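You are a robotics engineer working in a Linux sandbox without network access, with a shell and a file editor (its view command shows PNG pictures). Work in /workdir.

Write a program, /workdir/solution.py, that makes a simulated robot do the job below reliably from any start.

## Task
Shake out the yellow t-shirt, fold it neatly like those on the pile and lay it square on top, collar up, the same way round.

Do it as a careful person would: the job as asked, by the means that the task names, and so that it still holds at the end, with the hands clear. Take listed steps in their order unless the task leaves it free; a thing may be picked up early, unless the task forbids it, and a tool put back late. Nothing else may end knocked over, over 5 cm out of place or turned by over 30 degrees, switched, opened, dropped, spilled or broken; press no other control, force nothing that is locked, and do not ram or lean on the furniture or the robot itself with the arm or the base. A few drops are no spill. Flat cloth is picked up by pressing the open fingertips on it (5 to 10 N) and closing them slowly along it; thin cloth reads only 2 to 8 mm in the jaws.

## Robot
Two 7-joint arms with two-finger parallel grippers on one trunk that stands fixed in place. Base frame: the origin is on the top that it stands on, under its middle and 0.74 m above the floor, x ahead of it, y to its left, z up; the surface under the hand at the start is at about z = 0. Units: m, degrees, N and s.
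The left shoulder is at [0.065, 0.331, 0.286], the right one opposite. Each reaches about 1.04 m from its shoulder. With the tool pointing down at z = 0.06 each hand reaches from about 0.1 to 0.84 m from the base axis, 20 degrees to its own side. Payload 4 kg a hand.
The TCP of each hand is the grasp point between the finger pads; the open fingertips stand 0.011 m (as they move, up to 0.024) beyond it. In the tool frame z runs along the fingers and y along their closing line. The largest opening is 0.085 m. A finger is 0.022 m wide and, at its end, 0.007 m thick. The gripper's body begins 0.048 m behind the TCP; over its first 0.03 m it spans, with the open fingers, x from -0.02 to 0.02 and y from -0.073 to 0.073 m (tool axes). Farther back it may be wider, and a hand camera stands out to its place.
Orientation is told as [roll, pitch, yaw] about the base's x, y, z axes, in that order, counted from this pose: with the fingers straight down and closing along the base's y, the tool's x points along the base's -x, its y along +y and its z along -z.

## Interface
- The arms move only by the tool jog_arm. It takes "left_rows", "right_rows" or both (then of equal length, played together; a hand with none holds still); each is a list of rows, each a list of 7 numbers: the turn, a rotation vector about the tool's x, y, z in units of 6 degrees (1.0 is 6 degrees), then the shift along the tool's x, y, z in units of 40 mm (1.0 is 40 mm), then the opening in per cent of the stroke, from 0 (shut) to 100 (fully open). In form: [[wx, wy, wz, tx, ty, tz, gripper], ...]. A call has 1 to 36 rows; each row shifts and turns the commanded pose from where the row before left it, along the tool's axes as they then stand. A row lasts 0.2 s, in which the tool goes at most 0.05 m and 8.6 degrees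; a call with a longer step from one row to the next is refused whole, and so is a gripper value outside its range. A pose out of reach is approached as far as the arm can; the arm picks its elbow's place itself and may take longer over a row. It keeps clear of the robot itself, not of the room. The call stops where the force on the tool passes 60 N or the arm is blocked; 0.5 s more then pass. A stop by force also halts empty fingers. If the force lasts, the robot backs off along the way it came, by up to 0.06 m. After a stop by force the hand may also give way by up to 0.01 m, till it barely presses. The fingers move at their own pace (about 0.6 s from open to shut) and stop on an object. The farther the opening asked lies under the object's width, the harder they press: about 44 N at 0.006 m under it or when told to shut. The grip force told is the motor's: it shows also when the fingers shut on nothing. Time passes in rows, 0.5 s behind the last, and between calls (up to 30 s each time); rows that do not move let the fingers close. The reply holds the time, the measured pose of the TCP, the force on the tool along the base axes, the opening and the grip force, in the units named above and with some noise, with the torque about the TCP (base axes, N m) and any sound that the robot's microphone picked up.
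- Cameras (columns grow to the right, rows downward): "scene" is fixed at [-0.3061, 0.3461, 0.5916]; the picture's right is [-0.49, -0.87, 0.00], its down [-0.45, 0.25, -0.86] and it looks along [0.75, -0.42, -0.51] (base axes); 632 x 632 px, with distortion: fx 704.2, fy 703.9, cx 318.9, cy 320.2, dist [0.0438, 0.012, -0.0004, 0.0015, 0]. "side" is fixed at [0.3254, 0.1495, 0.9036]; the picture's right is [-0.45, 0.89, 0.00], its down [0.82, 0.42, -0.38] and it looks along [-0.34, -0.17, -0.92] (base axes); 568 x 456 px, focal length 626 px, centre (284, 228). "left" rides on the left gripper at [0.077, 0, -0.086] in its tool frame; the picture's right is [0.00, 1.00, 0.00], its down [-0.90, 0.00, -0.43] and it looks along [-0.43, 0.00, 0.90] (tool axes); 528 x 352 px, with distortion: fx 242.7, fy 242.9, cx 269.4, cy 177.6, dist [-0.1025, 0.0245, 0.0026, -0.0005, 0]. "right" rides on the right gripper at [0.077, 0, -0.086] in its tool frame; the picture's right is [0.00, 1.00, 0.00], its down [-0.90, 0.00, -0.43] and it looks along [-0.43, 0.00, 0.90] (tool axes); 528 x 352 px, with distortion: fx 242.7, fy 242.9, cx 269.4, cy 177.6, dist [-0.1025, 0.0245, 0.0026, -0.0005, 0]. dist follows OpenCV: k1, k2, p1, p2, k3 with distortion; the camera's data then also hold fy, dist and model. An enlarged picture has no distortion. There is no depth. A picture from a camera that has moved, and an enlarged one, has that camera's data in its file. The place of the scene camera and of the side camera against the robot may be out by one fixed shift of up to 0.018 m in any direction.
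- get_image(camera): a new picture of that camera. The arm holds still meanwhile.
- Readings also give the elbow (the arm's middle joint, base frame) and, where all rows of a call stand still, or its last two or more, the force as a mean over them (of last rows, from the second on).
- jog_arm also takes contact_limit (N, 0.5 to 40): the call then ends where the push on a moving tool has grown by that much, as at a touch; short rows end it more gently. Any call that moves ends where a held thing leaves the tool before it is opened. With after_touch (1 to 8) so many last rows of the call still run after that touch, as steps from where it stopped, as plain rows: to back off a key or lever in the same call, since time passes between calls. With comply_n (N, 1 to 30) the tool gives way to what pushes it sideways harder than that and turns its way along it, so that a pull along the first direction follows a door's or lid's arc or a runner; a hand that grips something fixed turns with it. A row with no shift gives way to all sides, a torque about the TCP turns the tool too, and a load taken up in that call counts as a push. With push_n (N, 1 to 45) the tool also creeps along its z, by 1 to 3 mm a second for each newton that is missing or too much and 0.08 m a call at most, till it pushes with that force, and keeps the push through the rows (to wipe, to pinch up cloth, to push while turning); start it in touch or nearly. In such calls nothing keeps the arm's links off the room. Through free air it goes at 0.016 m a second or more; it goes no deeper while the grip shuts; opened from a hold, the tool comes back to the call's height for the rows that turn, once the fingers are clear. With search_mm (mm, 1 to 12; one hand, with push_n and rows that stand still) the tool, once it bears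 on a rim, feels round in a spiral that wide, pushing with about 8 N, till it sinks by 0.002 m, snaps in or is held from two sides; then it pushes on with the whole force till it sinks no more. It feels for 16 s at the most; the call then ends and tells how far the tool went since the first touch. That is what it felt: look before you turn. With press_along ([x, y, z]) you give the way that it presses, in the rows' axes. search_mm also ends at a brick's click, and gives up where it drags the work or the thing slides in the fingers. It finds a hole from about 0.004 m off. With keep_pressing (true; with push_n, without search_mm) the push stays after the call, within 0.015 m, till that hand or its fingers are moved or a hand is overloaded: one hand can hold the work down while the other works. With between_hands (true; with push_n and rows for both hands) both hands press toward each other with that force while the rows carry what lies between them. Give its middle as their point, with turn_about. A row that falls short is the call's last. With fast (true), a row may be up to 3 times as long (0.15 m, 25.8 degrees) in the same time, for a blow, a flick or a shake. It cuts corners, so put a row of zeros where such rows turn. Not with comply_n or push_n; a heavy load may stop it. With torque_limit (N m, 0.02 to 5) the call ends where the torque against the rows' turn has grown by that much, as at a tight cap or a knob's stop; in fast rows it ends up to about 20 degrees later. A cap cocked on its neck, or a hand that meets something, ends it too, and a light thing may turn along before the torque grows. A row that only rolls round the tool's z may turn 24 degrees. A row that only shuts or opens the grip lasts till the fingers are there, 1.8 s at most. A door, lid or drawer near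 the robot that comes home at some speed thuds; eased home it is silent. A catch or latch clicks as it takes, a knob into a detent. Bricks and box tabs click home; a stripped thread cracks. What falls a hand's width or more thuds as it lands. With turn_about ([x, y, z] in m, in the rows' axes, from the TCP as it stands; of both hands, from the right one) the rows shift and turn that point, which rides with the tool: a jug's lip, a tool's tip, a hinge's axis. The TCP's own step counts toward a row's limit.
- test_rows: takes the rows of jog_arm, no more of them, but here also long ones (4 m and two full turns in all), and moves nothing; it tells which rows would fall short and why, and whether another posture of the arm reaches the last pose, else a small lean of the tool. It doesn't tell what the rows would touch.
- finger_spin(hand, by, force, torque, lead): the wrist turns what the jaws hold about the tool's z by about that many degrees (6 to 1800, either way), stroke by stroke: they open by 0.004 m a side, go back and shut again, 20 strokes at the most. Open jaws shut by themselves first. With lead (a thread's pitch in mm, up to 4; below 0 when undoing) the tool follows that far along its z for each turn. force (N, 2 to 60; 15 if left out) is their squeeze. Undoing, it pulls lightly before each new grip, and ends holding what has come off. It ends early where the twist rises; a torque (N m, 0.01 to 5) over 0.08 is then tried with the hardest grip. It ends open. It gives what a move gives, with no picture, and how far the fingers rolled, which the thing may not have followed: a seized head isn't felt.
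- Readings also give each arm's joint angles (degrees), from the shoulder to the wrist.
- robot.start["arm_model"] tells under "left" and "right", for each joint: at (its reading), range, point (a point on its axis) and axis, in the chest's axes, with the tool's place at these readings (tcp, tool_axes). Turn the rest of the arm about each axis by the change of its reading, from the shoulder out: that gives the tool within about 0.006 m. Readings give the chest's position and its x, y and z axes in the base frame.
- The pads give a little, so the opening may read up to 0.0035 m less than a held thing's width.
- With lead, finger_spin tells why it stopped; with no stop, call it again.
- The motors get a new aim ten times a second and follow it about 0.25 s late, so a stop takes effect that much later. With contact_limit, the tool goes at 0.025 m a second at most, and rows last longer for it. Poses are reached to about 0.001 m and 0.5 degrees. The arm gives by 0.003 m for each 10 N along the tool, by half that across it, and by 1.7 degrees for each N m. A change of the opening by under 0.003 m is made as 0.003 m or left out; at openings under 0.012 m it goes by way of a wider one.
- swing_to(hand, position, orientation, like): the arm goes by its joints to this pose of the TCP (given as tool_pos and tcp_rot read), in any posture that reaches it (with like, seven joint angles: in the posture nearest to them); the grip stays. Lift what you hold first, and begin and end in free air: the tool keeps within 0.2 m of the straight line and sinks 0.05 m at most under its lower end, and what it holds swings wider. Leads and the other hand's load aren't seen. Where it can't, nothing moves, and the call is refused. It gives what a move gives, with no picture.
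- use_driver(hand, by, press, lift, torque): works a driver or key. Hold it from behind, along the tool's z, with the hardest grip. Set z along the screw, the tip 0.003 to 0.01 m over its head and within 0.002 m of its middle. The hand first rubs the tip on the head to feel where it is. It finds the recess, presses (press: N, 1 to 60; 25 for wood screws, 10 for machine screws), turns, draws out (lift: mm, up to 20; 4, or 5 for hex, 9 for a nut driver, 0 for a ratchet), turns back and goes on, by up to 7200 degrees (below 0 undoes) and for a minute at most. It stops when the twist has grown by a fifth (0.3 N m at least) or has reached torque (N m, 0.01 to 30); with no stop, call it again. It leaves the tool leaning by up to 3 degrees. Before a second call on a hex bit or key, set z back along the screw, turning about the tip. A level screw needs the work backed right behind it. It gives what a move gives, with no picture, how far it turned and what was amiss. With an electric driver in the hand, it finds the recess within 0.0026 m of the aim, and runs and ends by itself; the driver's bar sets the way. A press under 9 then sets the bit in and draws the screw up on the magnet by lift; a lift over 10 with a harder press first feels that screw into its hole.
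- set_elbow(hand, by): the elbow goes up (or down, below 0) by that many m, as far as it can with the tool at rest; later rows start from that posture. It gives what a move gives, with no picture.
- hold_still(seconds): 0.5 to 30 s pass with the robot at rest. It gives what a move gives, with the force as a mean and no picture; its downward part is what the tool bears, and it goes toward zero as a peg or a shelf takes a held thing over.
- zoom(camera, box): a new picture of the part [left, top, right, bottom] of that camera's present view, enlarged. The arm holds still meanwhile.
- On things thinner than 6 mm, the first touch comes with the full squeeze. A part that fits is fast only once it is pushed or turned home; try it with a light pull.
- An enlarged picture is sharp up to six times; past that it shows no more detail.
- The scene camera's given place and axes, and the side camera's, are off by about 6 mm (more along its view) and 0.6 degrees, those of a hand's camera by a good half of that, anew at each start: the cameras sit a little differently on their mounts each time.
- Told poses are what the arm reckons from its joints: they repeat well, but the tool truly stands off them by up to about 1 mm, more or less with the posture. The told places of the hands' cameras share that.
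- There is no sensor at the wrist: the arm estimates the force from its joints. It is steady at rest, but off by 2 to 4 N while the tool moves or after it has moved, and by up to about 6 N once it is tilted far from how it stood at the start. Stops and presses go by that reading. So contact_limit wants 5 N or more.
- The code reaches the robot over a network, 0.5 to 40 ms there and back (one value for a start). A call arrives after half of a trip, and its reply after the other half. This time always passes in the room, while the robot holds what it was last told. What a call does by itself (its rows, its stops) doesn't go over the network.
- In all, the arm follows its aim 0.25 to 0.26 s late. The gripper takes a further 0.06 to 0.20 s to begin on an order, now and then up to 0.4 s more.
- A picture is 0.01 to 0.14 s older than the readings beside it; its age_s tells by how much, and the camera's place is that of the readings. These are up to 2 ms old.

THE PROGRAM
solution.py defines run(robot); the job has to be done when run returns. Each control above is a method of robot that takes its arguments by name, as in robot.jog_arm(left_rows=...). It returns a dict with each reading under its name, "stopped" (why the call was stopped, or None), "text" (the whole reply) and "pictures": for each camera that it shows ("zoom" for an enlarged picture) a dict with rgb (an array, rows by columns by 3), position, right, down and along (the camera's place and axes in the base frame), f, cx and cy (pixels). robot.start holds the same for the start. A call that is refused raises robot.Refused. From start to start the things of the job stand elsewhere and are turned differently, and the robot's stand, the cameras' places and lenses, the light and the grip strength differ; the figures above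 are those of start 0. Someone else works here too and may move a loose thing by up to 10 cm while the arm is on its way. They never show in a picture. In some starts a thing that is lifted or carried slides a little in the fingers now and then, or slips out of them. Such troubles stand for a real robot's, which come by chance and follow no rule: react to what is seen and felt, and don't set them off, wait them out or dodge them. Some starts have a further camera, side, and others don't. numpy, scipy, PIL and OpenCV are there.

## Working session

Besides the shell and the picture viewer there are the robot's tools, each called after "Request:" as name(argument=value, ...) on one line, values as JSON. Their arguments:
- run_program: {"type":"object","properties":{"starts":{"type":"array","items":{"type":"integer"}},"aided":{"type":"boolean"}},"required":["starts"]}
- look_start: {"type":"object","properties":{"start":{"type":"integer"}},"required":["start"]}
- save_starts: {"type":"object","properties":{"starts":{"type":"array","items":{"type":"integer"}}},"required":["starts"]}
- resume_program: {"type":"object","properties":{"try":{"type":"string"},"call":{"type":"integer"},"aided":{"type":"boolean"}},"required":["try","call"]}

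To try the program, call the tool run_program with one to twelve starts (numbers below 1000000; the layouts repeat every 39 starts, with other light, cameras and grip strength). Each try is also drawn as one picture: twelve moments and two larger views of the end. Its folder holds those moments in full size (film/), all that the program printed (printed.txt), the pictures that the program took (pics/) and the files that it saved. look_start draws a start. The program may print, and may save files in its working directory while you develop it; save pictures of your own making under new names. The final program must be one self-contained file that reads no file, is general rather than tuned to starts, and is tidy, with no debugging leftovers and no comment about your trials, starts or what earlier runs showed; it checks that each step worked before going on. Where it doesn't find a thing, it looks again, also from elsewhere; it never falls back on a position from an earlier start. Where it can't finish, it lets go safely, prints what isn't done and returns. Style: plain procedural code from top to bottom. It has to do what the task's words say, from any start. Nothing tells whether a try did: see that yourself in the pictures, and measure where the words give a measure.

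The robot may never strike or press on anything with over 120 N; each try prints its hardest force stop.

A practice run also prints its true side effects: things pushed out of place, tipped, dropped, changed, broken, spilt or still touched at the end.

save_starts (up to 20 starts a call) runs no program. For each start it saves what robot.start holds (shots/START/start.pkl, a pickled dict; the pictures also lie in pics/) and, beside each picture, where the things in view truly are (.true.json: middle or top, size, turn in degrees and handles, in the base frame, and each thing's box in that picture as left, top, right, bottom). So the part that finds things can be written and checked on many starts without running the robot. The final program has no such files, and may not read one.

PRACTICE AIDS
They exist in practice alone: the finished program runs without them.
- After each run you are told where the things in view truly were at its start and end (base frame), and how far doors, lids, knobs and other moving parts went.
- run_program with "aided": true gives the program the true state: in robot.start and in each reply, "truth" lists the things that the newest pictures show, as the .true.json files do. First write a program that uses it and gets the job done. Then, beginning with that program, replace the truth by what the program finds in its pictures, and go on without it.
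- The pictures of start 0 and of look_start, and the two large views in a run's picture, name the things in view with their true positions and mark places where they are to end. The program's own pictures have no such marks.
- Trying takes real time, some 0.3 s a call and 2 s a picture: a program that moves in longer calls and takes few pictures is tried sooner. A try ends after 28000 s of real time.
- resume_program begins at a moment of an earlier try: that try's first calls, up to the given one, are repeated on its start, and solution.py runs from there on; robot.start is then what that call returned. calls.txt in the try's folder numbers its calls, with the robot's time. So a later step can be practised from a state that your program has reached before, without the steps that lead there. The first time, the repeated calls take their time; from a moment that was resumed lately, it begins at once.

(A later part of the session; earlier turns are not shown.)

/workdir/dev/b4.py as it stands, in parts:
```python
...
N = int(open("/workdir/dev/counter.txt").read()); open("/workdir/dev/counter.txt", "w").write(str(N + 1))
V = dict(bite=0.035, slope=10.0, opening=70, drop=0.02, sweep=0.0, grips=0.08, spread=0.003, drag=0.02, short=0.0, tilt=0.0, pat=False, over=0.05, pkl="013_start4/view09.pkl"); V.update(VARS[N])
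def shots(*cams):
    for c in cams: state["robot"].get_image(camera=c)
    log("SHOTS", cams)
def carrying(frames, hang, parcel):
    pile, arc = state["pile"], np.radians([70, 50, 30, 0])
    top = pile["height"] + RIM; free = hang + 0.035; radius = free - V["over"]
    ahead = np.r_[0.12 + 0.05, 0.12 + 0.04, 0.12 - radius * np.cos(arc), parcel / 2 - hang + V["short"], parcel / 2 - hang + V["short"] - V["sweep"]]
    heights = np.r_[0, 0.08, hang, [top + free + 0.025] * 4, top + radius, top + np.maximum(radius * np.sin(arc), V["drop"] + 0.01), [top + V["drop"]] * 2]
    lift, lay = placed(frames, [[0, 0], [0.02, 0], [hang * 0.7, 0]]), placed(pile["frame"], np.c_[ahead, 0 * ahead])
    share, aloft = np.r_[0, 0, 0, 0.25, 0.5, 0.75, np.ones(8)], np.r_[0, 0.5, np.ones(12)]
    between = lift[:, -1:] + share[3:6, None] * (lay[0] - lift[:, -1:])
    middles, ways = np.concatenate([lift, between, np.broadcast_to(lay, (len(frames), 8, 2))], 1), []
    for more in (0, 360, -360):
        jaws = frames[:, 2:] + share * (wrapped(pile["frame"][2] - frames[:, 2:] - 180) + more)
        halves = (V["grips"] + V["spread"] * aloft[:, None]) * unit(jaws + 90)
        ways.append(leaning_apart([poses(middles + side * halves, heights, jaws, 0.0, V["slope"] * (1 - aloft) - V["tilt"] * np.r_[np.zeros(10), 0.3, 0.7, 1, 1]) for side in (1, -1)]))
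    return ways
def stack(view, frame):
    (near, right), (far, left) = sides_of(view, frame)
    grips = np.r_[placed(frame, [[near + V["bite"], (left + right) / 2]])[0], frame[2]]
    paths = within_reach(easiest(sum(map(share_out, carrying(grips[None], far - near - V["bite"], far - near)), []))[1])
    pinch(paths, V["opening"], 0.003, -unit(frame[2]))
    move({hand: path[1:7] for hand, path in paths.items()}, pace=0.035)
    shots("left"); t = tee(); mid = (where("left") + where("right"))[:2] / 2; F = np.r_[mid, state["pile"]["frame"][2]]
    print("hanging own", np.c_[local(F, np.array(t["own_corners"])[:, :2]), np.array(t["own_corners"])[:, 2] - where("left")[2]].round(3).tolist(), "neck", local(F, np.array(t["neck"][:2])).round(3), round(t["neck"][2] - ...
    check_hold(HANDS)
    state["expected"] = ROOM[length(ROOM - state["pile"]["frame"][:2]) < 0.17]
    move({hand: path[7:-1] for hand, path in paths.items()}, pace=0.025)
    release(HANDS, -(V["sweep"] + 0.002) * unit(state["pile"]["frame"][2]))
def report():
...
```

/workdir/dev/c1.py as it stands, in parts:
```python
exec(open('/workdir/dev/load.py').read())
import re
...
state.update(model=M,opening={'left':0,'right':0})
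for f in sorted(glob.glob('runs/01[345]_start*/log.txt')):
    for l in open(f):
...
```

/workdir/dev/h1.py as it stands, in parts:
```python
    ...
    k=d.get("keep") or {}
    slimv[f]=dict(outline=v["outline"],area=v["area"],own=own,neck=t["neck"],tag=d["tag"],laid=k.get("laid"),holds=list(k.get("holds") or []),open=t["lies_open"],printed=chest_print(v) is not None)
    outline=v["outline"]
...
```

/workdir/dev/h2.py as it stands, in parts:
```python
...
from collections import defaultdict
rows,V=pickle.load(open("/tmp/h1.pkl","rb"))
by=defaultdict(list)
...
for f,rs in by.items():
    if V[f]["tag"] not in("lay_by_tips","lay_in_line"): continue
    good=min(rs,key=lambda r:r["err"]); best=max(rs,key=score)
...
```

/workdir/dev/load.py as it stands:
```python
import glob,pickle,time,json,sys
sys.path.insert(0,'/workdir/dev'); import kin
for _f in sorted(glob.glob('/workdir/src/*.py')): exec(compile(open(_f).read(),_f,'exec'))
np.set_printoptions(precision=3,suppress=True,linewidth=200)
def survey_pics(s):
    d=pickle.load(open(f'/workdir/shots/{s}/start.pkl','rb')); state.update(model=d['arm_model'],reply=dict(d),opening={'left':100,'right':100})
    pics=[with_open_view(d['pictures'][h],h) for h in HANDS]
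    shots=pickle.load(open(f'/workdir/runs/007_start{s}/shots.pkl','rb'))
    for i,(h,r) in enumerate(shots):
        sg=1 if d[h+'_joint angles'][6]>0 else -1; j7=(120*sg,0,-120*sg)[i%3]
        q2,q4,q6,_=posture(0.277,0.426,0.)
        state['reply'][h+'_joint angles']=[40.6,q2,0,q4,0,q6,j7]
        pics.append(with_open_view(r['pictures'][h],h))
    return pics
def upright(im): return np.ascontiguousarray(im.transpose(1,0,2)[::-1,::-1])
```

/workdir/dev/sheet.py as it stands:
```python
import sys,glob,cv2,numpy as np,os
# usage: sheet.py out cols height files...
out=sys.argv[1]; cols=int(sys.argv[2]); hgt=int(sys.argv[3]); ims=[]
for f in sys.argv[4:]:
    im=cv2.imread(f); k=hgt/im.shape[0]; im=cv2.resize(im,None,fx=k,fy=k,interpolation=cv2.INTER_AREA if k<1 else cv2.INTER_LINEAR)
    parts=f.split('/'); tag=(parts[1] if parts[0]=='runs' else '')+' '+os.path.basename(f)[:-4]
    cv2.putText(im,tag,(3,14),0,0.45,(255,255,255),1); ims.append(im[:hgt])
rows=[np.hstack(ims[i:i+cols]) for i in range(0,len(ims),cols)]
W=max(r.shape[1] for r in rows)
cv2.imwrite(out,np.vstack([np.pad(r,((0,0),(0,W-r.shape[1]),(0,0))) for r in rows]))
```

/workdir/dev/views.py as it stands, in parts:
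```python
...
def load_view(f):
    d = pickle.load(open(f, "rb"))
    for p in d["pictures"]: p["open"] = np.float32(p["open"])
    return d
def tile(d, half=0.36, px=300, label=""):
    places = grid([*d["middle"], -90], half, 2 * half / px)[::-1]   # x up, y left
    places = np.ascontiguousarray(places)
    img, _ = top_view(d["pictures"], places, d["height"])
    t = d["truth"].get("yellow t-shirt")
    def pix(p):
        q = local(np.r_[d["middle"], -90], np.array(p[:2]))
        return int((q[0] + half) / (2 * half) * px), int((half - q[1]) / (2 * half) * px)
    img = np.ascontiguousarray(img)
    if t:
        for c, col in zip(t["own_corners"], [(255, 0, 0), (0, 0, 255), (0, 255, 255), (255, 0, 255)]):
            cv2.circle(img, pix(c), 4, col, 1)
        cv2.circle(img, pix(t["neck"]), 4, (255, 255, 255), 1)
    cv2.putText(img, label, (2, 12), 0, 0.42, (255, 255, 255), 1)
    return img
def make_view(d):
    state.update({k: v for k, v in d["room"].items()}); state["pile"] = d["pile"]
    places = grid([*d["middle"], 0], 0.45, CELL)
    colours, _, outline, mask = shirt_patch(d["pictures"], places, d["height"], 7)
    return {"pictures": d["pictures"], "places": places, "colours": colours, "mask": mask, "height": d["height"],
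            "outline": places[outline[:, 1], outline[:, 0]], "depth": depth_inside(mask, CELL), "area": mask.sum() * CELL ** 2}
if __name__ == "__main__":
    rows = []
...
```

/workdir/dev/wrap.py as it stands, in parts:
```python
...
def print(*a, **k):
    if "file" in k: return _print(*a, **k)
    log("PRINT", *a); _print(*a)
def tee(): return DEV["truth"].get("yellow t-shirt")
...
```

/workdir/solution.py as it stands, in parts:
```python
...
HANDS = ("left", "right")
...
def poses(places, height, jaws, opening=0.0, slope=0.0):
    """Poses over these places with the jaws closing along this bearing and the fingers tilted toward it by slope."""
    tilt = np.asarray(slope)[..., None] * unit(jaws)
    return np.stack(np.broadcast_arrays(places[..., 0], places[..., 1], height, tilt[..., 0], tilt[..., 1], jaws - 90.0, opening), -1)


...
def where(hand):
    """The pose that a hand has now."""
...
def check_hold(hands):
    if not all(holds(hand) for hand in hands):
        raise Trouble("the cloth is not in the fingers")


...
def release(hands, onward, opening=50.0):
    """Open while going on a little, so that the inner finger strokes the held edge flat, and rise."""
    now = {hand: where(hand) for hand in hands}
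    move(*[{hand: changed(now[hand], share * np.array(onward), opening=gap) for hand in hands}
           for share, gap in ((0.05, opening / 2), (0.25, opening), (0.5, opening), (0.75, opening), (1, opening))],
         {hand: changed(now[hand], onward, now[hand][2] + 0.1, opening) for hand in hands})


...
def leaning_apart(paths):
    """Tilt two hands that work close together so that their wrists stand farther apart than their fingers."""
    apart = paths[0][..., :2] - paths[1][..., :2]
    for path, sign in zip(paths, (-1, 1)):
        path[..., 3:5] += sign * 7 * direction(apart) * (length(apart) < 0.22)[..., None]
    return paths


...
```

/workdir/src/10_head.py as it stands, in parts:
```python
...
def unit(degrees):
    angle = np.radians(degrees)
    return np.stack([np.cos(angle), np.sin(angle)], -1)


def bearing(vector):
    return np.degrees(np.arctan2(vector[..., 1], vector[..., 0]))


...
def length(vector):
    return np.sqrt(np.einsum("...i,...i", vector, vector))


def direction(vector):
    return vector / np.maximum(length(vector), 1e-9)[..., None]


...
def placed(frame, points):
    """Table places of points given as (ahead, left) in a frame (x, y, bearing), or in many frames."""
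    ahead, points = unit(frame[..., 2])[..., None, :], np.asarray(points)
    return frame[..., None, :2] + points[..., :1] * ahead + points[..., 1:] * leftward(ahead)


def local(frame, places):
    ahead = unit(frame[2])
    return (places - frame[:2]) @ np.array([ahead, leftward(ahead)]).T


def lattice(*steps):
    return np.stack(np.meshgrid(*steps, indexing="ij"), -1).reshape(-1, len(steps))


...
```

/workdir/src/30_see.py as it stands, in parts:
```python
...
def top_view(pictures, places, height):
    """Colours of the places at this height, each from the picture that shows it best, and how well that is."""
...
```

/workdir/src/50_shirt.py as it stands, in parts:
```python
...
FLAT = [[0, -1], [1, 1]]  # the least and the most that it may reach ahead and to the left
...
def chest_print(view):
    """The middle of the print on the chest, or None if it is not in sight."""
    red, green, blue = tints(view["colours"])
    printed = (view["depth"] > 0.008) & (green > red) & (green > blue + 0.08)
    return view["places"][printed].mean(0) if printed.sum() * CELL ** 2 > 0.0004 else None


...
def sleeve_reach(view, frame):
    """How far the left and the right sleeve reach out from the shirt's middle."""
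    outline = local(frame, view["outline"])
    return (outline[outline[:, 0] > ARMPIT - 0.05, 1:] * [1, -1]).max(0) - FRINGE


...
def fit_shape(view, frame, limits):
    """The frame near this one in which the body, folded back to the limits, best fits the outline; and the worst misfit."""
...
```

```bash
cd /workdir && cat > dev/h3.py <<'E'
exec(open("dev/load.py").read())
from collections import defaultdict
rows,V=pickle.load(open("/tmp/h1.pkl","rb"))
by=defaultdict(list)
for r in rows: by[r["f"]].append(r)
def tips_of(outline):
    support=(outline@unit(np.arange(0,360,5)).T).argmax(0); pts=outline[support]
    tips=[]
    left=np.ones(len(pts),bool)
    while left.any():
        near=(length(pts[:,None]-pts)<0.03)&left
        n=(near.sum(1)*left).argmax()
        if near[n].sum()<6: break
        m=np.flatnonzero(near[n]); d=direction(unit(5.0*m).sum(0)); tips.append((outline[(outline@d).argmax()],5*len(m))); left&=~near[n]
    return tips
def sc(r): return min(r["mark"],0.06)/2+0.03-abs(r["w"]-0.335)-max(r["bow"]-0.01,0)-0.3*max(max(r["share"])-0.33,0) if r["bulge"]>-0.09 else -1
for f,v in V.items():
    if v["tag"]!="lay_by_tips": continue
    if max([sc(r) for r in by[f]]+[-1])>0.02: continue
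    T=tips_of(v["outline"]); own=v["own"]
    lab=lambda p:"H" if length(own[:2]-p).min()<0.035 else "S" if length(own[2:]-p).min()<0.05 else "s" if length(own[2:]-p).min()<0.11 else "?"
    held=lambda p:v["laid"] is not None and local(v["laid"],p)[0]<0.06
    prs=sorted([(length(a[0]-b[0]),lab(a[0])+"*"*int(held(a[0]))+str(a[1]),lab(b[0])+"*"*int(held(b[0]))+str(b[1])) for i,a in enumerate(T) for b in T[:i]],reverse=True)[:5]
    print(f[5:-4].replace("start","").replace("view",""),"".join(h[-1] for h in v["holds"])[-5:],"A%.3f"%v["area"]," | ".join("%.2f %s %s"%p for p in prs))
E
python3 dev/h3.py
```

```text
013_10/04 psps A0.121 0.55 S*100 H*115 | 0.53 S70 S*100 | 0.38 S70 H*115
013_10/05 pspss A0.159 0.55 H75 S*80 | 0.52 ?30 H*75 | 0.49 s45 S*80 | 0.49 s45 H*75 | 0.42 ?30 S*80
013_11/03 ps A0.111 0.53 s40 H*115 | 0.48 ?30 H*115 | 0.46 s*60 H*115 | 0.46 s*60 S65 | 0.42 s40 S65
013_11/10 mssps A0.095 0.55 H*115 S*125 | 0.51 S70 S*125 | 0.46 ?35 H*115 | 0.35 S70 H*115 | 0.30 ?35 S*125
013_17/09 mmsps A0.115 0.57 S*105 H*115 | 0.53 S70 S*105 | 0.36 S70 H*115
013_2/03 ps A0.058 0.50 S*100 S*120 | 0.48 H35 S*120 | 0.07 H35 S*100
013_2/04 pss A0.108 0.50 S80 S*100 | 0.47 ?*95 S*100 | 0.45 ?30 ?*95 | 0.34 ?30 S80 | 0.30 S80 ?*95
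013_22/03 ps A0.052 0.49 S*115 S*135 | 0.41 ?50 S*135 | 0.16 ?50 S*115
013_22/04 pss A0.061 0.48 S75 S*135 | 0.46 H*75 S*135 | 0.35 ?35 H*75 | 0.34 ?30 S*135 | 0.32 ?35 S75
013_22/10 mmsps A0.118 0.58 S*110 H*115 | 0.54 S65 S*110 | 0.37 S65 H*115
013_22/11 mspss A0.155 0.55 s55 H*85 | 0.49 H60 S*65 | 0.42 s55 S*65 | 0.39 s55 H60 | 0.38 S*65 H*85
013_24/04 pps A0.093 0.54 S*105 H*130 | 0.51 ?35 H*130 | 0.43 S65 S*105 | 0.36 S65 H*130 | 0.31 ?35 S65
013_24/09 pssps A0.098 0.57 s*95 H*130 | 0.57 S40 H*130 | 0.46 S65 s*95 | 0.41 S40 S65 | 0.36 S65 H*130
013_30/04 ppsps A0.107 0.59 H*115 S*120 | 0.53 S70 S*120 | 0.32 S70 H*115
013_4/03 ps A0.109 0.53 s*65 H*115 | 0.48 ?30 H*115 | 0.44 s*40 H*115 | 0.44 s*65 S70 | 0.43 s*40 S70
013_5/03 ps A0.100 0.54 S*80 H*115 | 0.49 S*35 H*115 | 0.48 S65 S*80 | 0.46 S*35 S65 | 0.46 ?30 H*115
013_8/07 psmps A0.070 0.50 S*115 S*135 | 0.38 H85 S*135 | 0.37 H85 S*115
015_41/09 ppsps A0.097 0.56 H*75 S*125 | 0.52 ?*40 S*125 | 0.52 S65 S*125 | 0.28 ?*40 S65 | 0.25 S65 H*75
015_43/04 pps A0.077 0.52 S*105 S*125 | 0.37 H80 S*105 | 0.35 H80 S*125
015_43/05 ppss A0.091 0.50 S85 S*100 | 0.47 ?35 H*110 | 0.47 S*100 H*110 | 0.36 S85 H*110 | 0.35 ?35 S85
015_43/13 sssms A0.128 0.52 ?60 H*95 | 0.49 S75 ?*80 | 0.37 S75 H*95 | 0.37 ?*80 H*95 | 0.35 ?60 ?*80
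015_46/04 pps A0.067 0.51 H*105 ?*115 | 0.48 ?60 ?*115 | 0.42 S60 H*105 | 0.32 S60 ?60 | 0.25 S60 ?*115
015_46/06 ppsps A0.108 0.55 S*110 H*120 | 0.49 S70 S*110 | 0.49 ?30 H*120 | 0.37 S70 H*120 | 0.30 ?30 S*110
015_46/08 spsss A0.126 0.49 s60 H*100 | 0.49 ?45 H*100 | 0.48 ?*60 S80 | 0.44 s60 S80 | 0.39 S80 H*100
015_46/11 sspss A0.157 0.53 s60 H*80 | 0.52 ?65 S*75 | 0.49 ?30 H*80 | 0.48 ?30 ?65 | 0.44 s60 S*75
015_50/04 pps A0.118 0.57 H*110 S*115 | 0.54 S75 S*115 | 0.37 S75 H*110
015_50/06 ppsss A0.139 0.52 s55 H*85 | 0.52 ?70 S*90 | 0.47 s30 S*90 | 0.47 s30 H*85 | 0.43 s55 S*90
015_50/08 sssps A0.095 0.49 s*110 H*115 | 0.48 S75 s*110 | 0.46 ?45 H*115 | 0.37 S75 H*115 | 0.30 ?45 s*110
015_50/09 sspss A0.141 0.52 ?35 H*60 | 0.52 ?50 H*60 | 0.49 S*70 H70 | 0.48 ?35 H70 | 0.43 ?50 H70
015_52/04 pps A0.112 0.57 S*110 H*120 | 0.50 S65 S*110 | 0.36 S65 H*120
015_52/05 ppss A0.148 0.52 S60 H*95 | 0.52 S60 S*75 | 0.49 ?45 S*75 | 0.37 S*75 H*95 | 0.33 ?45 H*95
015_55/05 ppsps A0.081 0.56 S70 H*130 | 0.53 ?*85 H*130 | 0.41 H60 ?*85 | 0.38 H60 S70 | 0.29 H60 H*130
015_55/16 mssms A0.156 0.54 s60 H*90 | 0.52 H70 S*75 | 0.44 s60 S*75 | 0.40 S*75 H*90 | 0.37 s60 H70
015_56/05 pps A0.116 0.56 S*100 H*115 | 0.51 S70 S*100 | 0.50 ?30 H*115 | 0.37 S70 H*115 | 0.32 ?30 S*100
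015_61/04 pps A0.112 0.58 S*115 H*120 | 0.52 S75 S*115 | 0.37 S75 H*120
015_61/09 pspps A0.112 0.55 S*105 H*120 | 0.52 ?30 H*120 | 0.51 S70 S*105 | 0.36 S70 H*120 | 0.34 ?30 S70
015_61/10 sppss A0.161 0.53 H70 S*80 | 0.53 s35 H*75 | 0.51 S50 H*75 | 0.51 S50 S*80 | 0.45 s35 S*80
015_63/07 pssps A0.115 0.55 S*100 H*115 | 0.53 ?30 H*115 | 0.51 S65 S*100 | 0.34 ?30 S65 | 0.34 S65 H*115
015_69/05 ppss A0.128 0.52 H80 S*95 | 0.50 ?35 ?*75 | 0.50 ?40 ?*75 | 0.42 ?*75 H80 | 0.40 ?*75 S*95
015_69/06 ppsss A0.122 0.52 H80 ?*95 | 0.51 ?*85 S90 | 0.42 ?*85 ?*95 | 0.39 H80 S90 | 0.35 S90 ?*95
```

```bash
cd /workdir && grep -h -B3 -A1 STOPPED runs/015_start61/log.txt runs/015_start41/log.txt | cut -c1-420; grep -h -B4 "did not get" runs/015_start61/log.txt runs/015_start50/log.txt | cut -c1-520 | head -30; grep -h -B5 -A2 "NOT HELD" runs/015_*/log.txt | cut -c1-300
```

```text
  283 1488 #97 swing left
  292 1582 #98 closed l[  0.392   0.276   0.001 111.5  ] F[-0.3, -0.3, 4.4] w5.1/27 e0.01 r[  0.477  -0.217   0.003 -87.8  ] F[1.0, 1.5, 8.3] w7.2/4 e0.04
  292 1583 #98 pinched l[  0.392   0.276   0.001 111.5  ] F[-0.3, -0.3, 4.4] w5.1/27 e0.01 r[  0.477  -0.217   0.003 -87.8  ] F[1.0, 1.5, 8.3] w7.2/4 e0.04
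  292 1640 #99 STOPPED jog_arm stopped in row 17 (right hand): the held thing left the tool; the commanded pose is now the measured one [([0.4996, 0.1706, 0.4853], [-1.0, -0.5, -1.1]), ([0.077, -0.0198, 0.4847], [0.8, 1.9, 0.4])]
  296 1640 #99 PRINT trying again: the arm was stopped: stopped in row 17 (right hand): the held thing left the tool; the commanded pose is now the measured one
--
  285 1565 #94 TEXT jog_arm right hand out of reach, approached as far as the arm can: row 3 (row 3: the arm would meet the robot's body; short by 0.033 m and 4.0 degrees) | left joints allow a turn about the tool's z of: [270.0, -140.0] | right joints allow a turn about the tool's z of: [50.0, -20.0] l[0.5442, 0.1069, 0.23] q[17.6, 34.8, -12.5, 73.3, 7.5, 73.0, -65.6] r[-0.0082, 0.0286, 0.2487] q[59.5, 14.1, -16.8, 
  286 1565 #94 PRINT trying again: the left hand did not get to its place
  286 1565 #94 let go l[  0.544   0.107   0.206 215.4  ] F[-0.1, 0.9, 1.9] w4.4/4 e0.04 r[  -0.021    0.031    0.229 -181.175] F[1.0, 1.0, 2.4] w4.0/19 e0.03
  288 1590 #96 STOPPED swing_to stopped (right hand): the arm was blocked (hand on the robot's body); the commanded pose is now the measured one [([0.5445, 0.1076, 0.2305], [1.3, 0.4, 1.8]), ([-0.0059, 0.0308, 0.2576], [0.3, 1.3, 1.2])]
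  288 1590 #96 PRINT while letting go: the arm was stopped: stopped (right hand): the arm was blocked (hand on the robot's body); the commanded pose is now the measured one
  366 2168 #119 stretched 0.560 l[  0.539   0.17    0.48  236.029] F[-2.9, -2.6, -1.2] w2.9/29 e0.02 r[   0.001   -0.026    0.48  -153.086] F[4.4, 2.4, -1.1] w4.8/31 e0.10
  372 2210 #121 swing right
  379 2273 #124 swing right
  379 2287 #125 TEXT jog_arm right hand out of reach, approached as far as the arm can: row 3 (row 3: the arm would meet the robot's body; short by 0.021 m and 3.0 degrees) | left joints allow a turn about the tool's z of: [300.0, -110.0] | right joints allow a turn about the tool's z of: [0.0, -10.0] l[0.5228, 0.1921, 0.2402] q[10.5, 25.9, -9.7, 86.1, 5.4, 66.6, -77.3] r[0.0035, 0.0119, 0.2528] q[63.3, 8.3, -10.1, 117.5, -34.2, 59.6, -27.3]
  380 2287 #125 PRINT trying again: the left hand did not get to its place
--
  562 3242 #206 plan [0.2  0.   0.   0.05 0.   0.   0.   0.05 0.09 0.13 0.15]
  562 3248 #207 TEXT jog_arm right hand out of reach, approached as far as the arm can: row 17 (row 17: joint 4 at its end (1 is at the shoulder); short by 0.032 m and 6.0 degrees) | left joints allow a turn about the tool's z of: [250.0, -210.0] | right joints allow a turn about the tool's z of: [280.0, -70.0] l[0.3422, 0.3277, 0.1439] q[-19.3, 11.1, -16.5, 131.4, -2.5, 35.5, 19.1] r[0.5972, 0.2396, 0.1598] q[57.8, 78.2, -5.0, 2.3, 34.8, 89.7, 105.4]
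  570 3249 #208 swing left
  570 3249 #208 REFUSED swing_to it found no way there; nothing moved
  570 3249 #208 PRINT trying again: the right hand did not get to its place
--
  581 3265 #216 TEXT jog_arm right hand out of reach, approached as far as the arm can: row 16 (row 16: joint 4 at its end (1 is at the shoulder); short by 0.025 m and 2.0 degrees) | left joints allow a turn about the tool's z of: [250.0, -270.0] | right joints allow a turn about the tool's z of: [280.0, -60.0] l[0.3506, 0.3238, 0.1448] q[10.5, 11.7, 16.6, 129.7, -12.5, 38.7, 31.5] r[0.633, 0.2168, 0.1479] q[54.7, 79.1, 15.1, 1.7, 14.0, 88.0, 109.7]
  589 3266 #217 swing left
  589 3266 #217 REFUSED swing_to it found no way there; nothing moved
  589 3270 #219 TEXT jog_arm right hand out of reach, approached as far as the arm can: row 2 (row 2: joint 4 at its end (1 is at the shoulder); short by 0.02 m and 1.0 degrees) | left joints allow a turn about the tool's z of: [230.0, -270.0] | right joints allow a turn about the tool's z of: [280.0, -60.0] l[0.3524, 0.3234, 0.0695] q[-5.8, 24.0, -2.8, 134.6, -9.3, 20.5, 28.0] r[0.6284, 0.2267, 0.0898] q[55.9, 83.2, 29.0, 2.4, 0.5, 84.6, 108.2]
  594 3270 #219 PRINT trying again: the left hand did not get to its place
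  127  604 #45 plan [0. 0. 0. 0. 0. 0. 0. 0. 0. 0. 0.]
  140  616 #48 swing right
  146  624 #50 swing right
  159  872 #51 closed l[  0.333   0.075   0.002 105.1  ] F[-1.1, -1.5, 8.1] w7.2/3 e0.02 r[   0.36    -0.428    0.    -279.3  ] F[-0.9, -0.3, 3.6] w7.2/4 e0.00
  159  872 #51 pinched l[  0.333   0.075   0.002 105.1  ] F[-1.1, -1.5, 8.1] w7.2/3 e0.02 r[   0.36    -0.428    0.    -279.3  ] F[-0.9, -0.3, 3.6] w7.2/4 e0.00
  166  961 #53 NOT HELD l[  0.147   0.092   0.478 152.171] F[0.6, -0.7, -0.2] w3.6/24 e0.01 r[   0.619   -0.301    0.479 -232.413] F[0.4, 0.3, 0.9] w0.0/17 e0.01
  166  961 #53 PRINT trying again: the cloth is not in the fingers
  166  961 #53 let go l[  0.147   0.092   0.478 152.171] F[0.6, -0.7, -0.2] w3.6/24 e0.01 r[   0.619   -0.301    0.479 -232.413] F[0.4, 0.3, 0.9] w0.0/17 e0.01
--
  211 1109 #77 plan [0.04 0.01 0.   0.   0.01 0.01 0.01 0.01 0.01 0.01 0.01]
  224 1121 #80 swing left
  227 1123 #81 swing right
  237 1198 #82 closed l[  0.041   0.236   0.007 144.93 ] F[4.0, -1.0, 12.2] w6.4/5 e0.05 r[   0.141   -0.094    0.002 -131.   ] F[2.4, 1.3, 9.5] w5.1/3 e0.01
  237 1198 #82 pinched l[  0.041   0.236   0.007 144.93 ] F[4.0, -1.0, 12.2] w6.4/5 e0.05 r[   0.141   -0.094    0.002 -131.   ] F[2.4, 1.3, 9.5] w5.1/3 e0.01
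  243 1274 #84 NOT HELD l[  0.15    0.021   0.478 208.613] F[0.6, -0.5, 0.1] w0.0/25 e0.01 r[  0.576  -0.056   0.476 -68.099] F[0.2, 0.1, 0.3] w3.5/31 e0.00
  243 1274 #84 PRINT trying again: the cloth is not in the fingers
  243 1274 #84 let go l[  0.15    0.021   0.478 208.613] F[0.6, -0.5, 0.1] w0.0/25 e0.01 r[  0.576  -0.056   0.476 -68.099] F[0.2, 0.1, 0.3] w3.5/31 e0.00
```

```bash
cd /workdir && cat dev/variants.txt dev/counter.txt && python3 - <<'E'
s=open('/workdir/dev/b4.py').read()
s=s.replace('pkl="013_start4/view09.pkl")','pkl="013_start4/view09.pkl", one=False)')
s=s.replace('''        ways.append(leaning_apart([poses''','''        if V["one"]: ways.append([poses(middles, heights, jaws, 0.0, V["slope"] * (1 - aloft))]); continue
        ways.append(leaning_apart([poses''')
s=s.replace('''    shots("left"); t = tee(); mid = (where("left") + where("right"))[:2] / 2;''','''    H = list(paths); shots("left", "scene"); t = tee(); mid = np.mean([where(h)[:2] for h in H], 0);''')
s=s.replace('where("left")[2]','where(H[0])[2]').replace('    check_hold(HANDS)\n','    check_hold(H)\n').replace('    release(HANDS, -(V','    release(H, -(V')
open('/workdir/dev/b4.py','w').write(s)
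E
echo '[dict(bite=0.05, slope=10, opening=85, short=-0.02, one=True)]' > dev/variants.txt; echo 0 > dev/counter.txt; cat src/*.py dev/wrap.py dev/b4.py > solution.py
```

```text
[dict(bite=0.05, opening=85, short=-0.02), dict(bite=0.04, opening=75, slope=6, short=-0.018, over=0.06, grips=0.074)]
2
```

Request:
resume_program(try="013_start4", call=113, aided=true)

```text
start 4: the program ran to its end; ended at 315 s after 22 calls; force stops 0; side effects: none; picture: runs/021_start4/film.png
truly, at the start (base frame, m): yellow t-shirt middle [0.378, 0.223, 0.03], its own corners (two of the hem, then the upper outer ends) [[0.312, 0.269, 0.002], [0.357, 0.2, 0.005], [0.337, 0.147, 0.001], [0.356, 0.326, 0.001]], the middle of its top edge [0.462, 0.166, 0.009], 17% lying open; folded red t-shirt middle [0.347, -0.27, 0.052], turned -90.0 degrees; folded cream t-shirt middle [0.358, -0.271, 0.031], turned -89.0 degrees; folded green t-shirt middle [0.35, -0.268, 0.01], turned -91.0 degrees
truly, at the end (base frame, m): yellow t-shirt middle [0.364, -0.272, 0.08], its own corners (two of the hem, then the upper outer ends) [[0.418, -0.22, 0.067], [0.458, -0.329, 0.075], [0.387, -0.249, 0.085], [0.475, -0.201, 0.03]], the middle of its top edge [0.457, -0.286, 0.064], 25% lying open; folded red t-shirt middle [0.347, -0.27, 0.052], turned -90.0 degrees; folded cream t-shirt middle [0.358, -0.271, 0.031], turned -89.0 degrees; folded green t-shirt middle [0.35, -0.268, 0.01], turned -91.0 degrees
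hanging own [[-0.078, 0.05, -0.23], [0.005, -0.037, -0.205], [-0.02, 0.012, -0.133], [0.081, 0.086, -0.243]] neck [-0.044 -0.027] -0.201 top 0.028 [0.0064, 0.0425]
0 {'bite': 0.05, 'slope': 10, 'opening': 85, 'drop': 0.02, 'sweep': 0.0, 'grips': 0.08, 'spread': 0.003, 'drag': 0.02, 'short': -0.02, 'tilt': 0.0, 'pat': False, 'over': 0.05, 'pkl': '013_start4/view09.pkl', 'one': True} 
corners [[-0.097, -0.103], [0.119, -0.078], [0.119, 0.109], [-0.089, 0.049]] own [[0.071, 0.05], [0.111, -0.059], [0.04, 0.021], [0.128, 0.069]] neck [ 0.11  -0.016] 0.064 top 0.12 open 0.25 sides [-0.097 -0.099  0.123  0.075]
```

```bash
cd /workdir && ls runs/021_start4/pics | tr '\n' ' '; python3 dev/sheet.py v/a.png 3 420 $(ls runs/021_start4/pics/*.png | tail -6)
```

```text
144_left.json 144_left.png 151_left.json 151_left.png 152_scene.json 152_scene.png 156_left.json 156_left.png 157_scene.json 157_scene.png 160_left.json 160_left.png 167_right.json 167_right.png 
```

View /workdir/v/a.png

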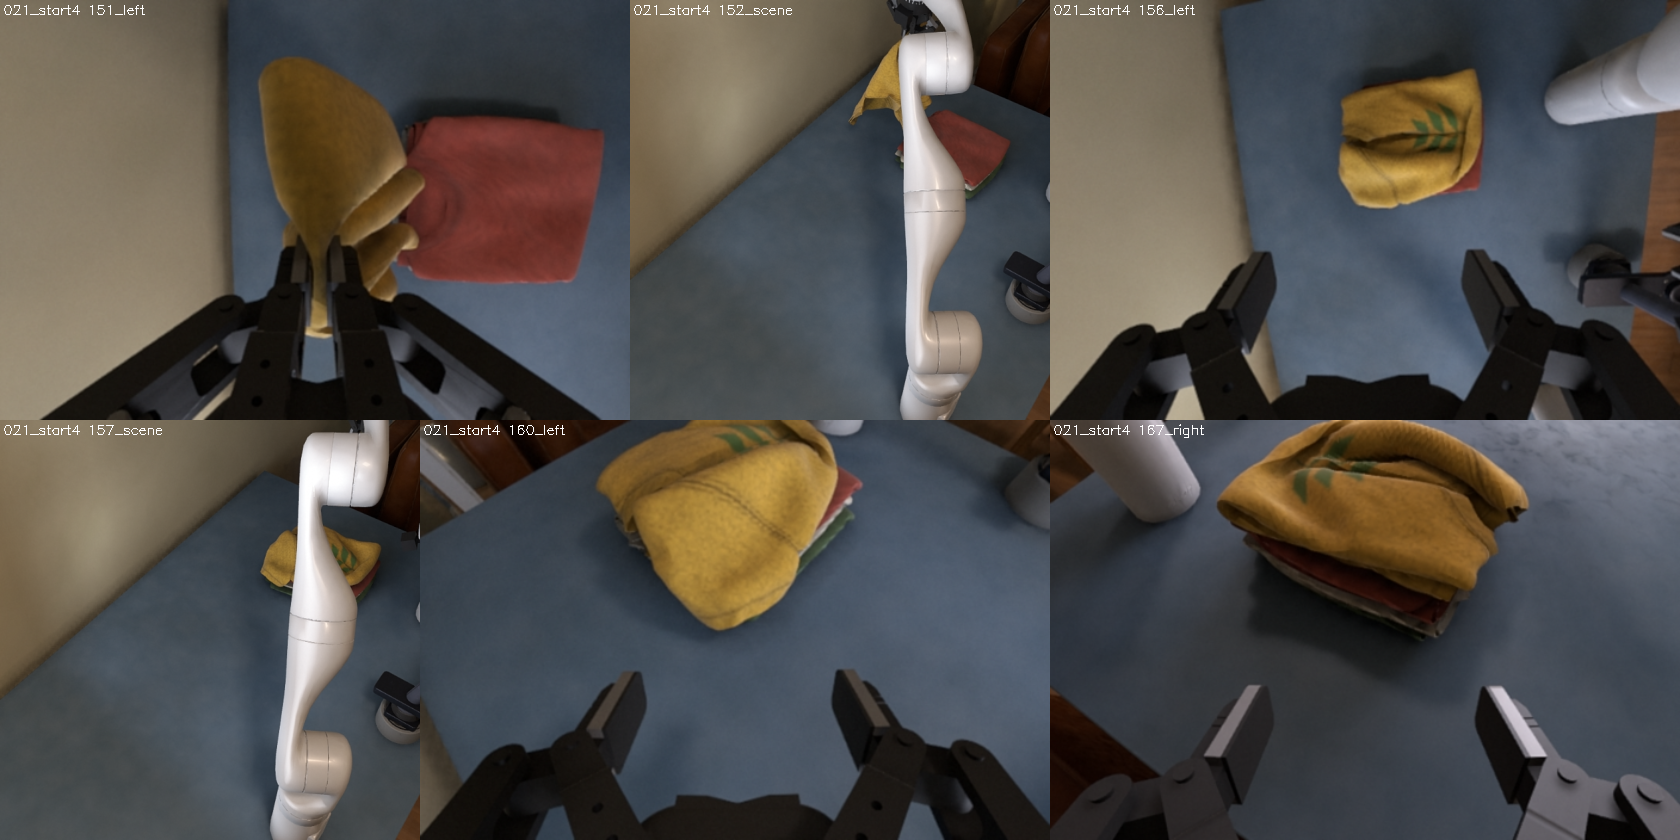

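```bash
cd /workdir && grep -E "VIEW|fit|reach|PRINT|pinched" runs/015_start69/log.txt | tail -22 | cut -c1-200; python3 dev/views.py v/a.png 5 330 $(ls runs/015_start69/view*.pkl | tail -5) $(ls runs/015_start47/view*.pkl | sed -n 11,13p) $(ls runs/015_start56/view*.pkl | sed -n 9,12p)
```

```text
  557 2903 #214 VIEW 11 lay_by_hem 2 area 0.166 ([[0.221, -0.192], [0.238, 0.125], [0.597, 0.142], [0.538, -0.197]], [0.668, -0.024, 0.002], 0.89, 0.032)
  557 2904 #214 fit [[0, -1], [1, 1]] [ 0.208 -0.03   0.946] 0.011
  557 2904 #214 reach [0.213 0.216]
  597 2975 #231 VIEW 12 stroke_sleeve 3 area 0.174 ([[0.214, -0.217], [0.297, 0.087], [0.643, 0.137], [0.521, -0.296]], [0.684, -0.148, 0.002], 0.93, 0.031)
  597 2975 #231 fit [[0, -1], [1, 1]] [ 0.235 -0.063 -9.919] 0.010
  597 2975 #231 reach [0.268 0.225]
  616 3007 #239 VIEW 13 stroke_sleeve 2 area 0.172 ([[0.2, -0.218], [0.317, 0.075], [0.668, 0.082], [0.495, -0.329]], [0.674, -0.205, 0.002], 0.93, 0.03)
  616 3007 #239 fit [[0, -1], [1, 1]] [  0.24   -0.065 -17.661] 0.012
  616 3007 #239 reach [0.269 0.224]
  626 3035 #243 pinched l[  0.304   0.064   0.004 162.468] F[2.8, 3.6, 10.0] w4.2/33 e0.02 r[   0.657    0.059    0.002 -197.583] F[0.9, 1.2, 6.0] w2.7/26 e0.01
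  643 3095 #252 VIEW 14 fold_side 2 area 0.126 ([[0.192, -0.215], [0.269, -0.04], [0.566, -0.222], [0.495, -0.328]], [0.674, -0.2, 0.002], 0.71, 0.035)
  643 3095 #252 fit [[0, -1], [1, 1]] [  0.229  -0.084 -21.501] 0.052
  643 3095 #252 fit [[0.0, -1.0], [1.0, 0.101]] [  0.238  -0.058 -19.001] 0.022
  653 3126 #256 pinched l[  0.217  -0.192   0.004 161.015] F[-0.1, -3.1, 7.3] w3.4/31 e0.02 r[   0.472   -0.328    0.003 -199.189] F[-1.4, -5.0, 7.9] w4.6/32 e0.01
  662 3189 #260 VIEW 15 fold_side 1 area 0.085 ([[0.229, -0.086], [0.285, -0.016], [0.56, -0.208], [0.527, -0.195]], [0.671, -0.202, 0.002], 0.5, 0.035)
  662 3189 #260 fit [[0.0, -1.0], [1.0, 0.101]] [  0.266  -0.016 -22.061] 0.070
  662 3189 #260 fit [[0.0, -0.101], [1.0, 0.101]] [  0.252  -0.035 -23.261] 0.035
  662 3189 #260 PRINT not done: the shirt could not be folded and stacked
  667 3195 #264 VIEW 16 again 1 area 0.087 ([[0.229, -0.086], [0.285, -0.016], [0.56, -0.208], [0.527, -0.195]], [0.671, -0.202, 0.002], 0.5, 0.035)
  682 3269 #267 pinched r[   0.238   -0.092    0.003 -175.5  ] F[0.4, 1.4, 7.4] w8.0/4 e0.02
  710 3518 #279 VIEW 17 lay_in_line 1 area 0.051 ([[0.707, -0.226], [0.51, -0.051], [0.323, 0.04], [0.51, -0.014]], [0.436, 0.078, 0.002], 0.31, 0.043)
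  722 3611 #281 pinched l[  0.337   0.087   0.003 149.3  ] F[1.6, 1.4, 11.1] w8.0/6 e0.02
```

View /workdir/v/a.png

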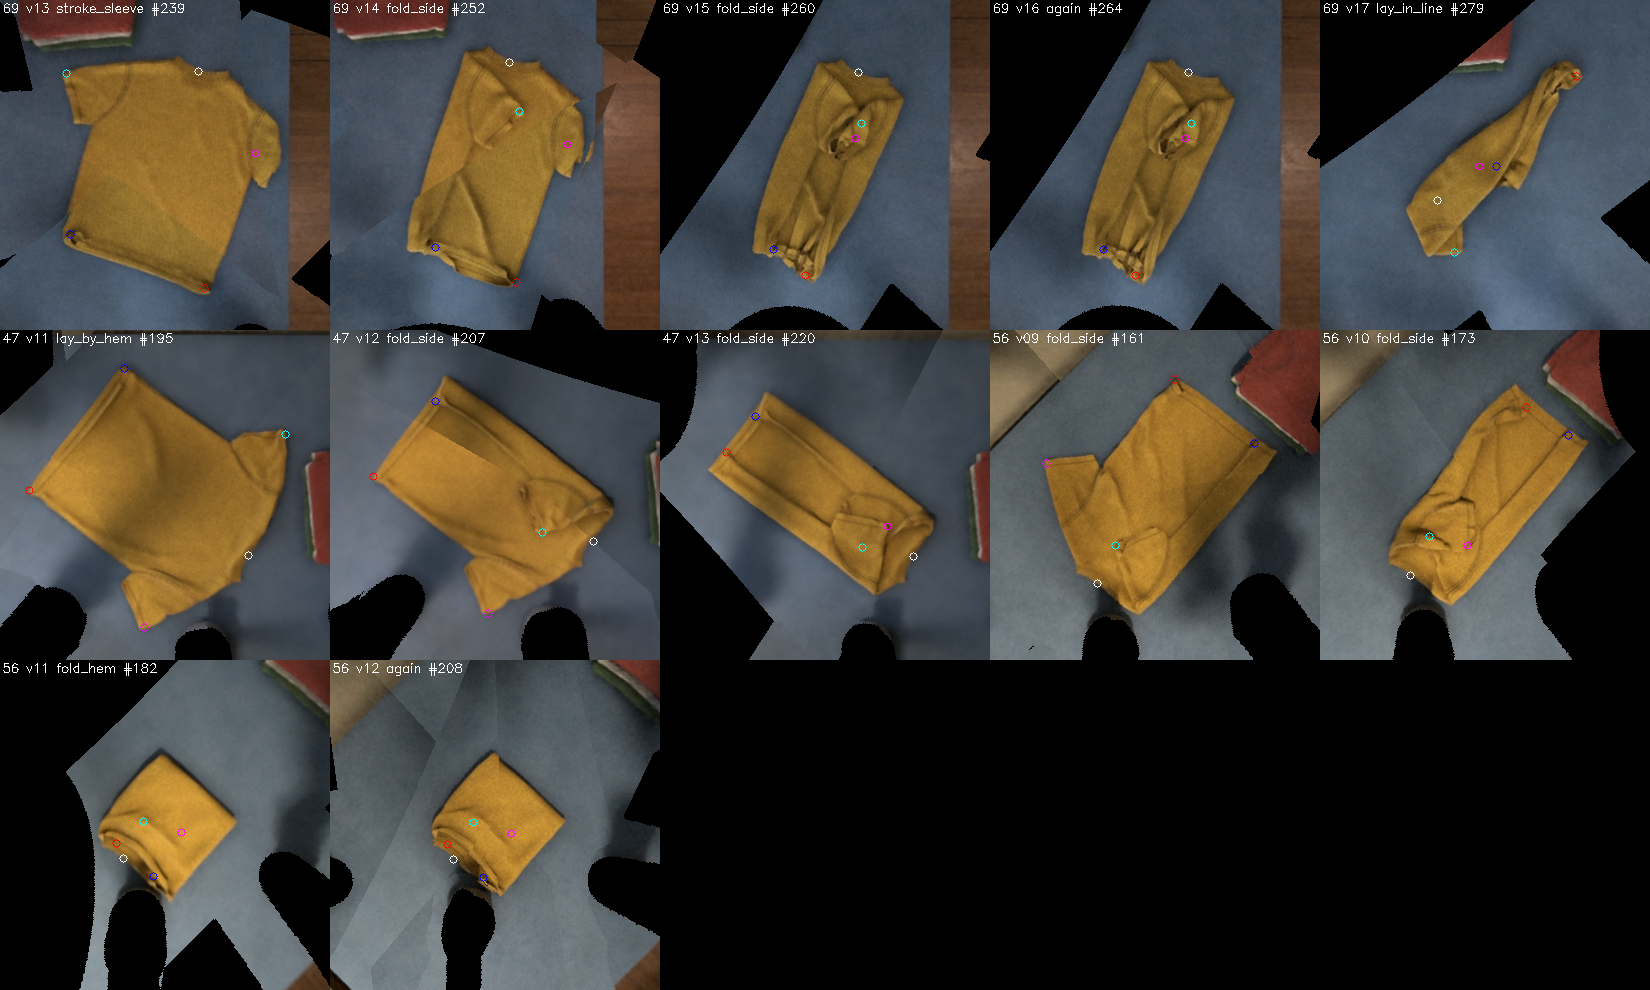

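```bash
cd /workdir && cat > dev/h4.py <<'E'
exec(open("dev/views.py").read().split("if __name__")[0])
import os
tiles=[]
def face(t):
    c=np.array(t["own_corners"])[:,:2]; return np.sign(np.cross(c[1]-c[0],np.array(t["neck"][:2])-c[0]))
for r in sorted(glob.glob("runs/01[345]_start*")):
    prev=None
    for f in sorted(glob.glob(r+"/view*.pkl")):
        d=load_view(f); t=d["truth"].get("yellow t-shirt")
        if d["tag"]=="lay_by_hem" and prev is not None:
            v=make_view(d); c=np.array(t["own_corners"])[:,:2]; mid=c[:2].mean(0); fr=np.r_[mid,bearing(np.array(t["neck"][:2])-mid)]
            frame,mis=fit_shape(v,fr,FLAT); flip=face(t)!=face(prev)
            o=local(frame,v["outline"]); L=np.ptp(o[:,0]); print(f[5:-4],"flip" if flip else "same","up" if chest_print(v) is not None else "down","mis %.3f len %.3f neck %.3f w %.3f"%(mis,L,length(mid-t["neck"][:2]),length(c[0]-c[1])),sleeve_reach(v,frame),t["lies_open"])
            pl=placed(frame,lattice(np.arange(-0.02,0.08,0.001),np.arange(-0.19,0.19,0.001))).reshape(100,380,2)
            im=np.ascontiguousarray(top_view(v["pictures"],pl,0.004)[0]); cv2.putText(im,f[5:-4].replace("start","").replace("view","")+(" flip" if flip else " same")+" %.3f"%mis,(2,95),0,0.45,(255,255,255),1); tiles.append((flip,im))
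        prev=t
tiles=[im for _,im in sorted(tiles,key=lambda x:x[0])]
while len(tiles)%4: tiles.append(tiles[0]*0)
cv2.imwrite("v/a.png",np.vstack([np.hstack(tiles[i:i+4]) for i in range(0,len(tiles),4)])[...,::-1])
E
python3 dev/h4.py 2>/dev/null | sort -k2,2 | cut -c1-110
```

```text
013_start10/view07 flip down mis 0.012 len 0.496 neck 0.471 w 0.332 [0.204 0.2  ] 0.91
013_start11/view05 flip down mis 0.010 len 0.487 neck 0.455 w 0.314 [0.204 0.213] 0.91
013_start24/view11 flip up mis 0.062 len 0.461 neck 0.401 w 0.228 [0.239 0.286] 0.83
013_start24/view13 flip down mis 0.010 len 0.495 neck 0.465 w 0.338 [0.2   0.215] 0.91
015_start41/view11 flip up mis 0.006 len 0.483 neck 0.458 w 0.321 [0.203 0.204] 0.92
015_start43/view10 flip down mis 0.072 len 0.446 neck 0.364 w 0.319 [0.213 0.229] 0.75
015_start43/view15 flip down mis 0.004 len 0.486 neck 0.464 w 0.312 [0.263 0.207] 0.95
015_start43/view18 flip up mis 0.005 len 0.485 neck 0.464 w 0.308 [0.267 0.209] 0.95
015_start44/view06 flip up mis 0.023 len 0.483 neck 0.462 w 0.282 [0.188 0.201] 0.85
015_start44/view07 flip down mis 0.022 len 0.484 neck 0.467 w 0.279 [0.189 0.189] 0.86
015_start44/view13 flip down mis 0.021 len 0.459 neck 0.437 w 0.311 [0.241 0.194] 0.85
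015_start44/view14 flip up mis 0.019 len 0.485 neck 0.452 w 0.309 [0.203 0.202] 0.89
015_start46/view13 flip up mis 0.034 len 0.443 neck 0.383 w 0.316 [0.215 0.203] 0.82
015_start46/view14 flip down mis 0.029 len 0.469 neck 0.433 w 0.306 [0.222 0.22 ] 0.88
015_start47/view05 flip up mis 0.008 len 0.488 neck 0.466 w 0.335 [0.262 0.202] 0.96
015_start47/view07 flip down mis 0.007 len 0.489 neck 0.469 w 0.332 [0.213 0.244] 0.95
015_start47/view11 flip down mis 0.007 len 0.487 neck 0.465 w 0.337 [0.267 0.255] 0.97
015_start50/view12 flip up mis 0.007 len 0.493 neck 0.465 w 0.329 [0.267 0.26 ] 0.99
015_start52/view11 flip up mis 0.005 len 0.490 neck 0.469 w 0.342 [0.216 0.23 ] 0.94
015_start52/view14 flip down mis 0.012 len 0.496 neck 0.467 w 0.328 [0.258 0.212] 0.97
015_start52/view17 flip up mis 0.016 len 0.472 neck 0.443 w 0.332 [0.213 0.22 ] 0.89
015_start52/view18 flip down mis 0.012 len 0.479 neck 0.461 w 0.300 [0.213 0.21 ] 0.91
015_start55/view07 flip down mis 0.016 len 0.489 neck 0.476 w 0.301 [0.204 0.205] 0.88
015_start55/view15 flip down mis 0.015 len 0.481 neck 0.462 w 0.295 [0.202 0.209] 0.87
015_start56/view07 flip down mis 0.012 len 0.493 neck 0.467 w 0.319 [0.18  0.222] 0.89
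015_start61/view12 flip up mis 0.013 len 0.478 neck 0.459 w 0.322 [0.206 0.255] 0.92
015_start61/view13 flip down mis 0.011 len 0.484 neck 0.472 w 0.320 [0.214 0.212] 0.91
015_start63/view10 flip down mis 0.008 len 0.492 neck 0.475 w 0.336 [0.206 0.2  ] 0.91
015_start63/view13 flip up mis 0.004 len 0.487 neck 0.468 w 0.325 [0.208 0.202] 0.9
015_start63/view16 flip down mis 0.007 len 0.485 neck 0.466 w 0.334 [0.205 0.208] 0.92
015_start69/view07 flip down mis 0.031 len 0.473 neck 0.467 w 0.249 [0.238 0.173] 0.81
015_start69/view08 flip up mis 0.031 len 0.491 neck 0.445 w 0.234 [0.19  0.217] 0.81
015_start69/view10 flip up mis 0.022 len 0.489 neck 0.459 w 0.328 [0.193 0.23 ] 0.89
015_start69/view11 flip down mis 0.011 len 0.480 neck 0.439 w 0.317 [0.212 0.217] 0.89
013_start11/view06 same down mis 0.023 len 0.478 neck 0.463 w 0.278 [0.212 0.193] 0.84
013_start17/view03 same down mis 0.118 len 0.346 neck 0.193 w 0.124 [0.161 0.187] 0.48
013_start17/view04 same up mis 0.082 len 0.426 neck 0.313 w 0.202 [0.21  0.269] 0.72
013_start2/view07 same down mis 0.017 len 0.475 neck 0.458 w 0.336 [0.209 0.215] 0.9
013_start22/view06 same down mis 0.099 len 0.491 neck 0.159 w 0.331 [0.144 0.137] 0.51
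013_start22/view07 same up mis 0.060 len 0.424 neck 0.331 w 0.340 [0.24  0.261] 0.82
013_start30/view06 same down mis 0.008 len 0.488 neck 0.476 w 0.353 [0.21  0.202] 0.94
013_start4/view05 same down mis 0.008 len 0.483 neck 0.472 w 0.349 [0.262 0.208] 0.95
013_start8/view09 same down mis 0.081 len 0.384 neck 0.280 w 0.328 [0.176 0.141] 0.6
```

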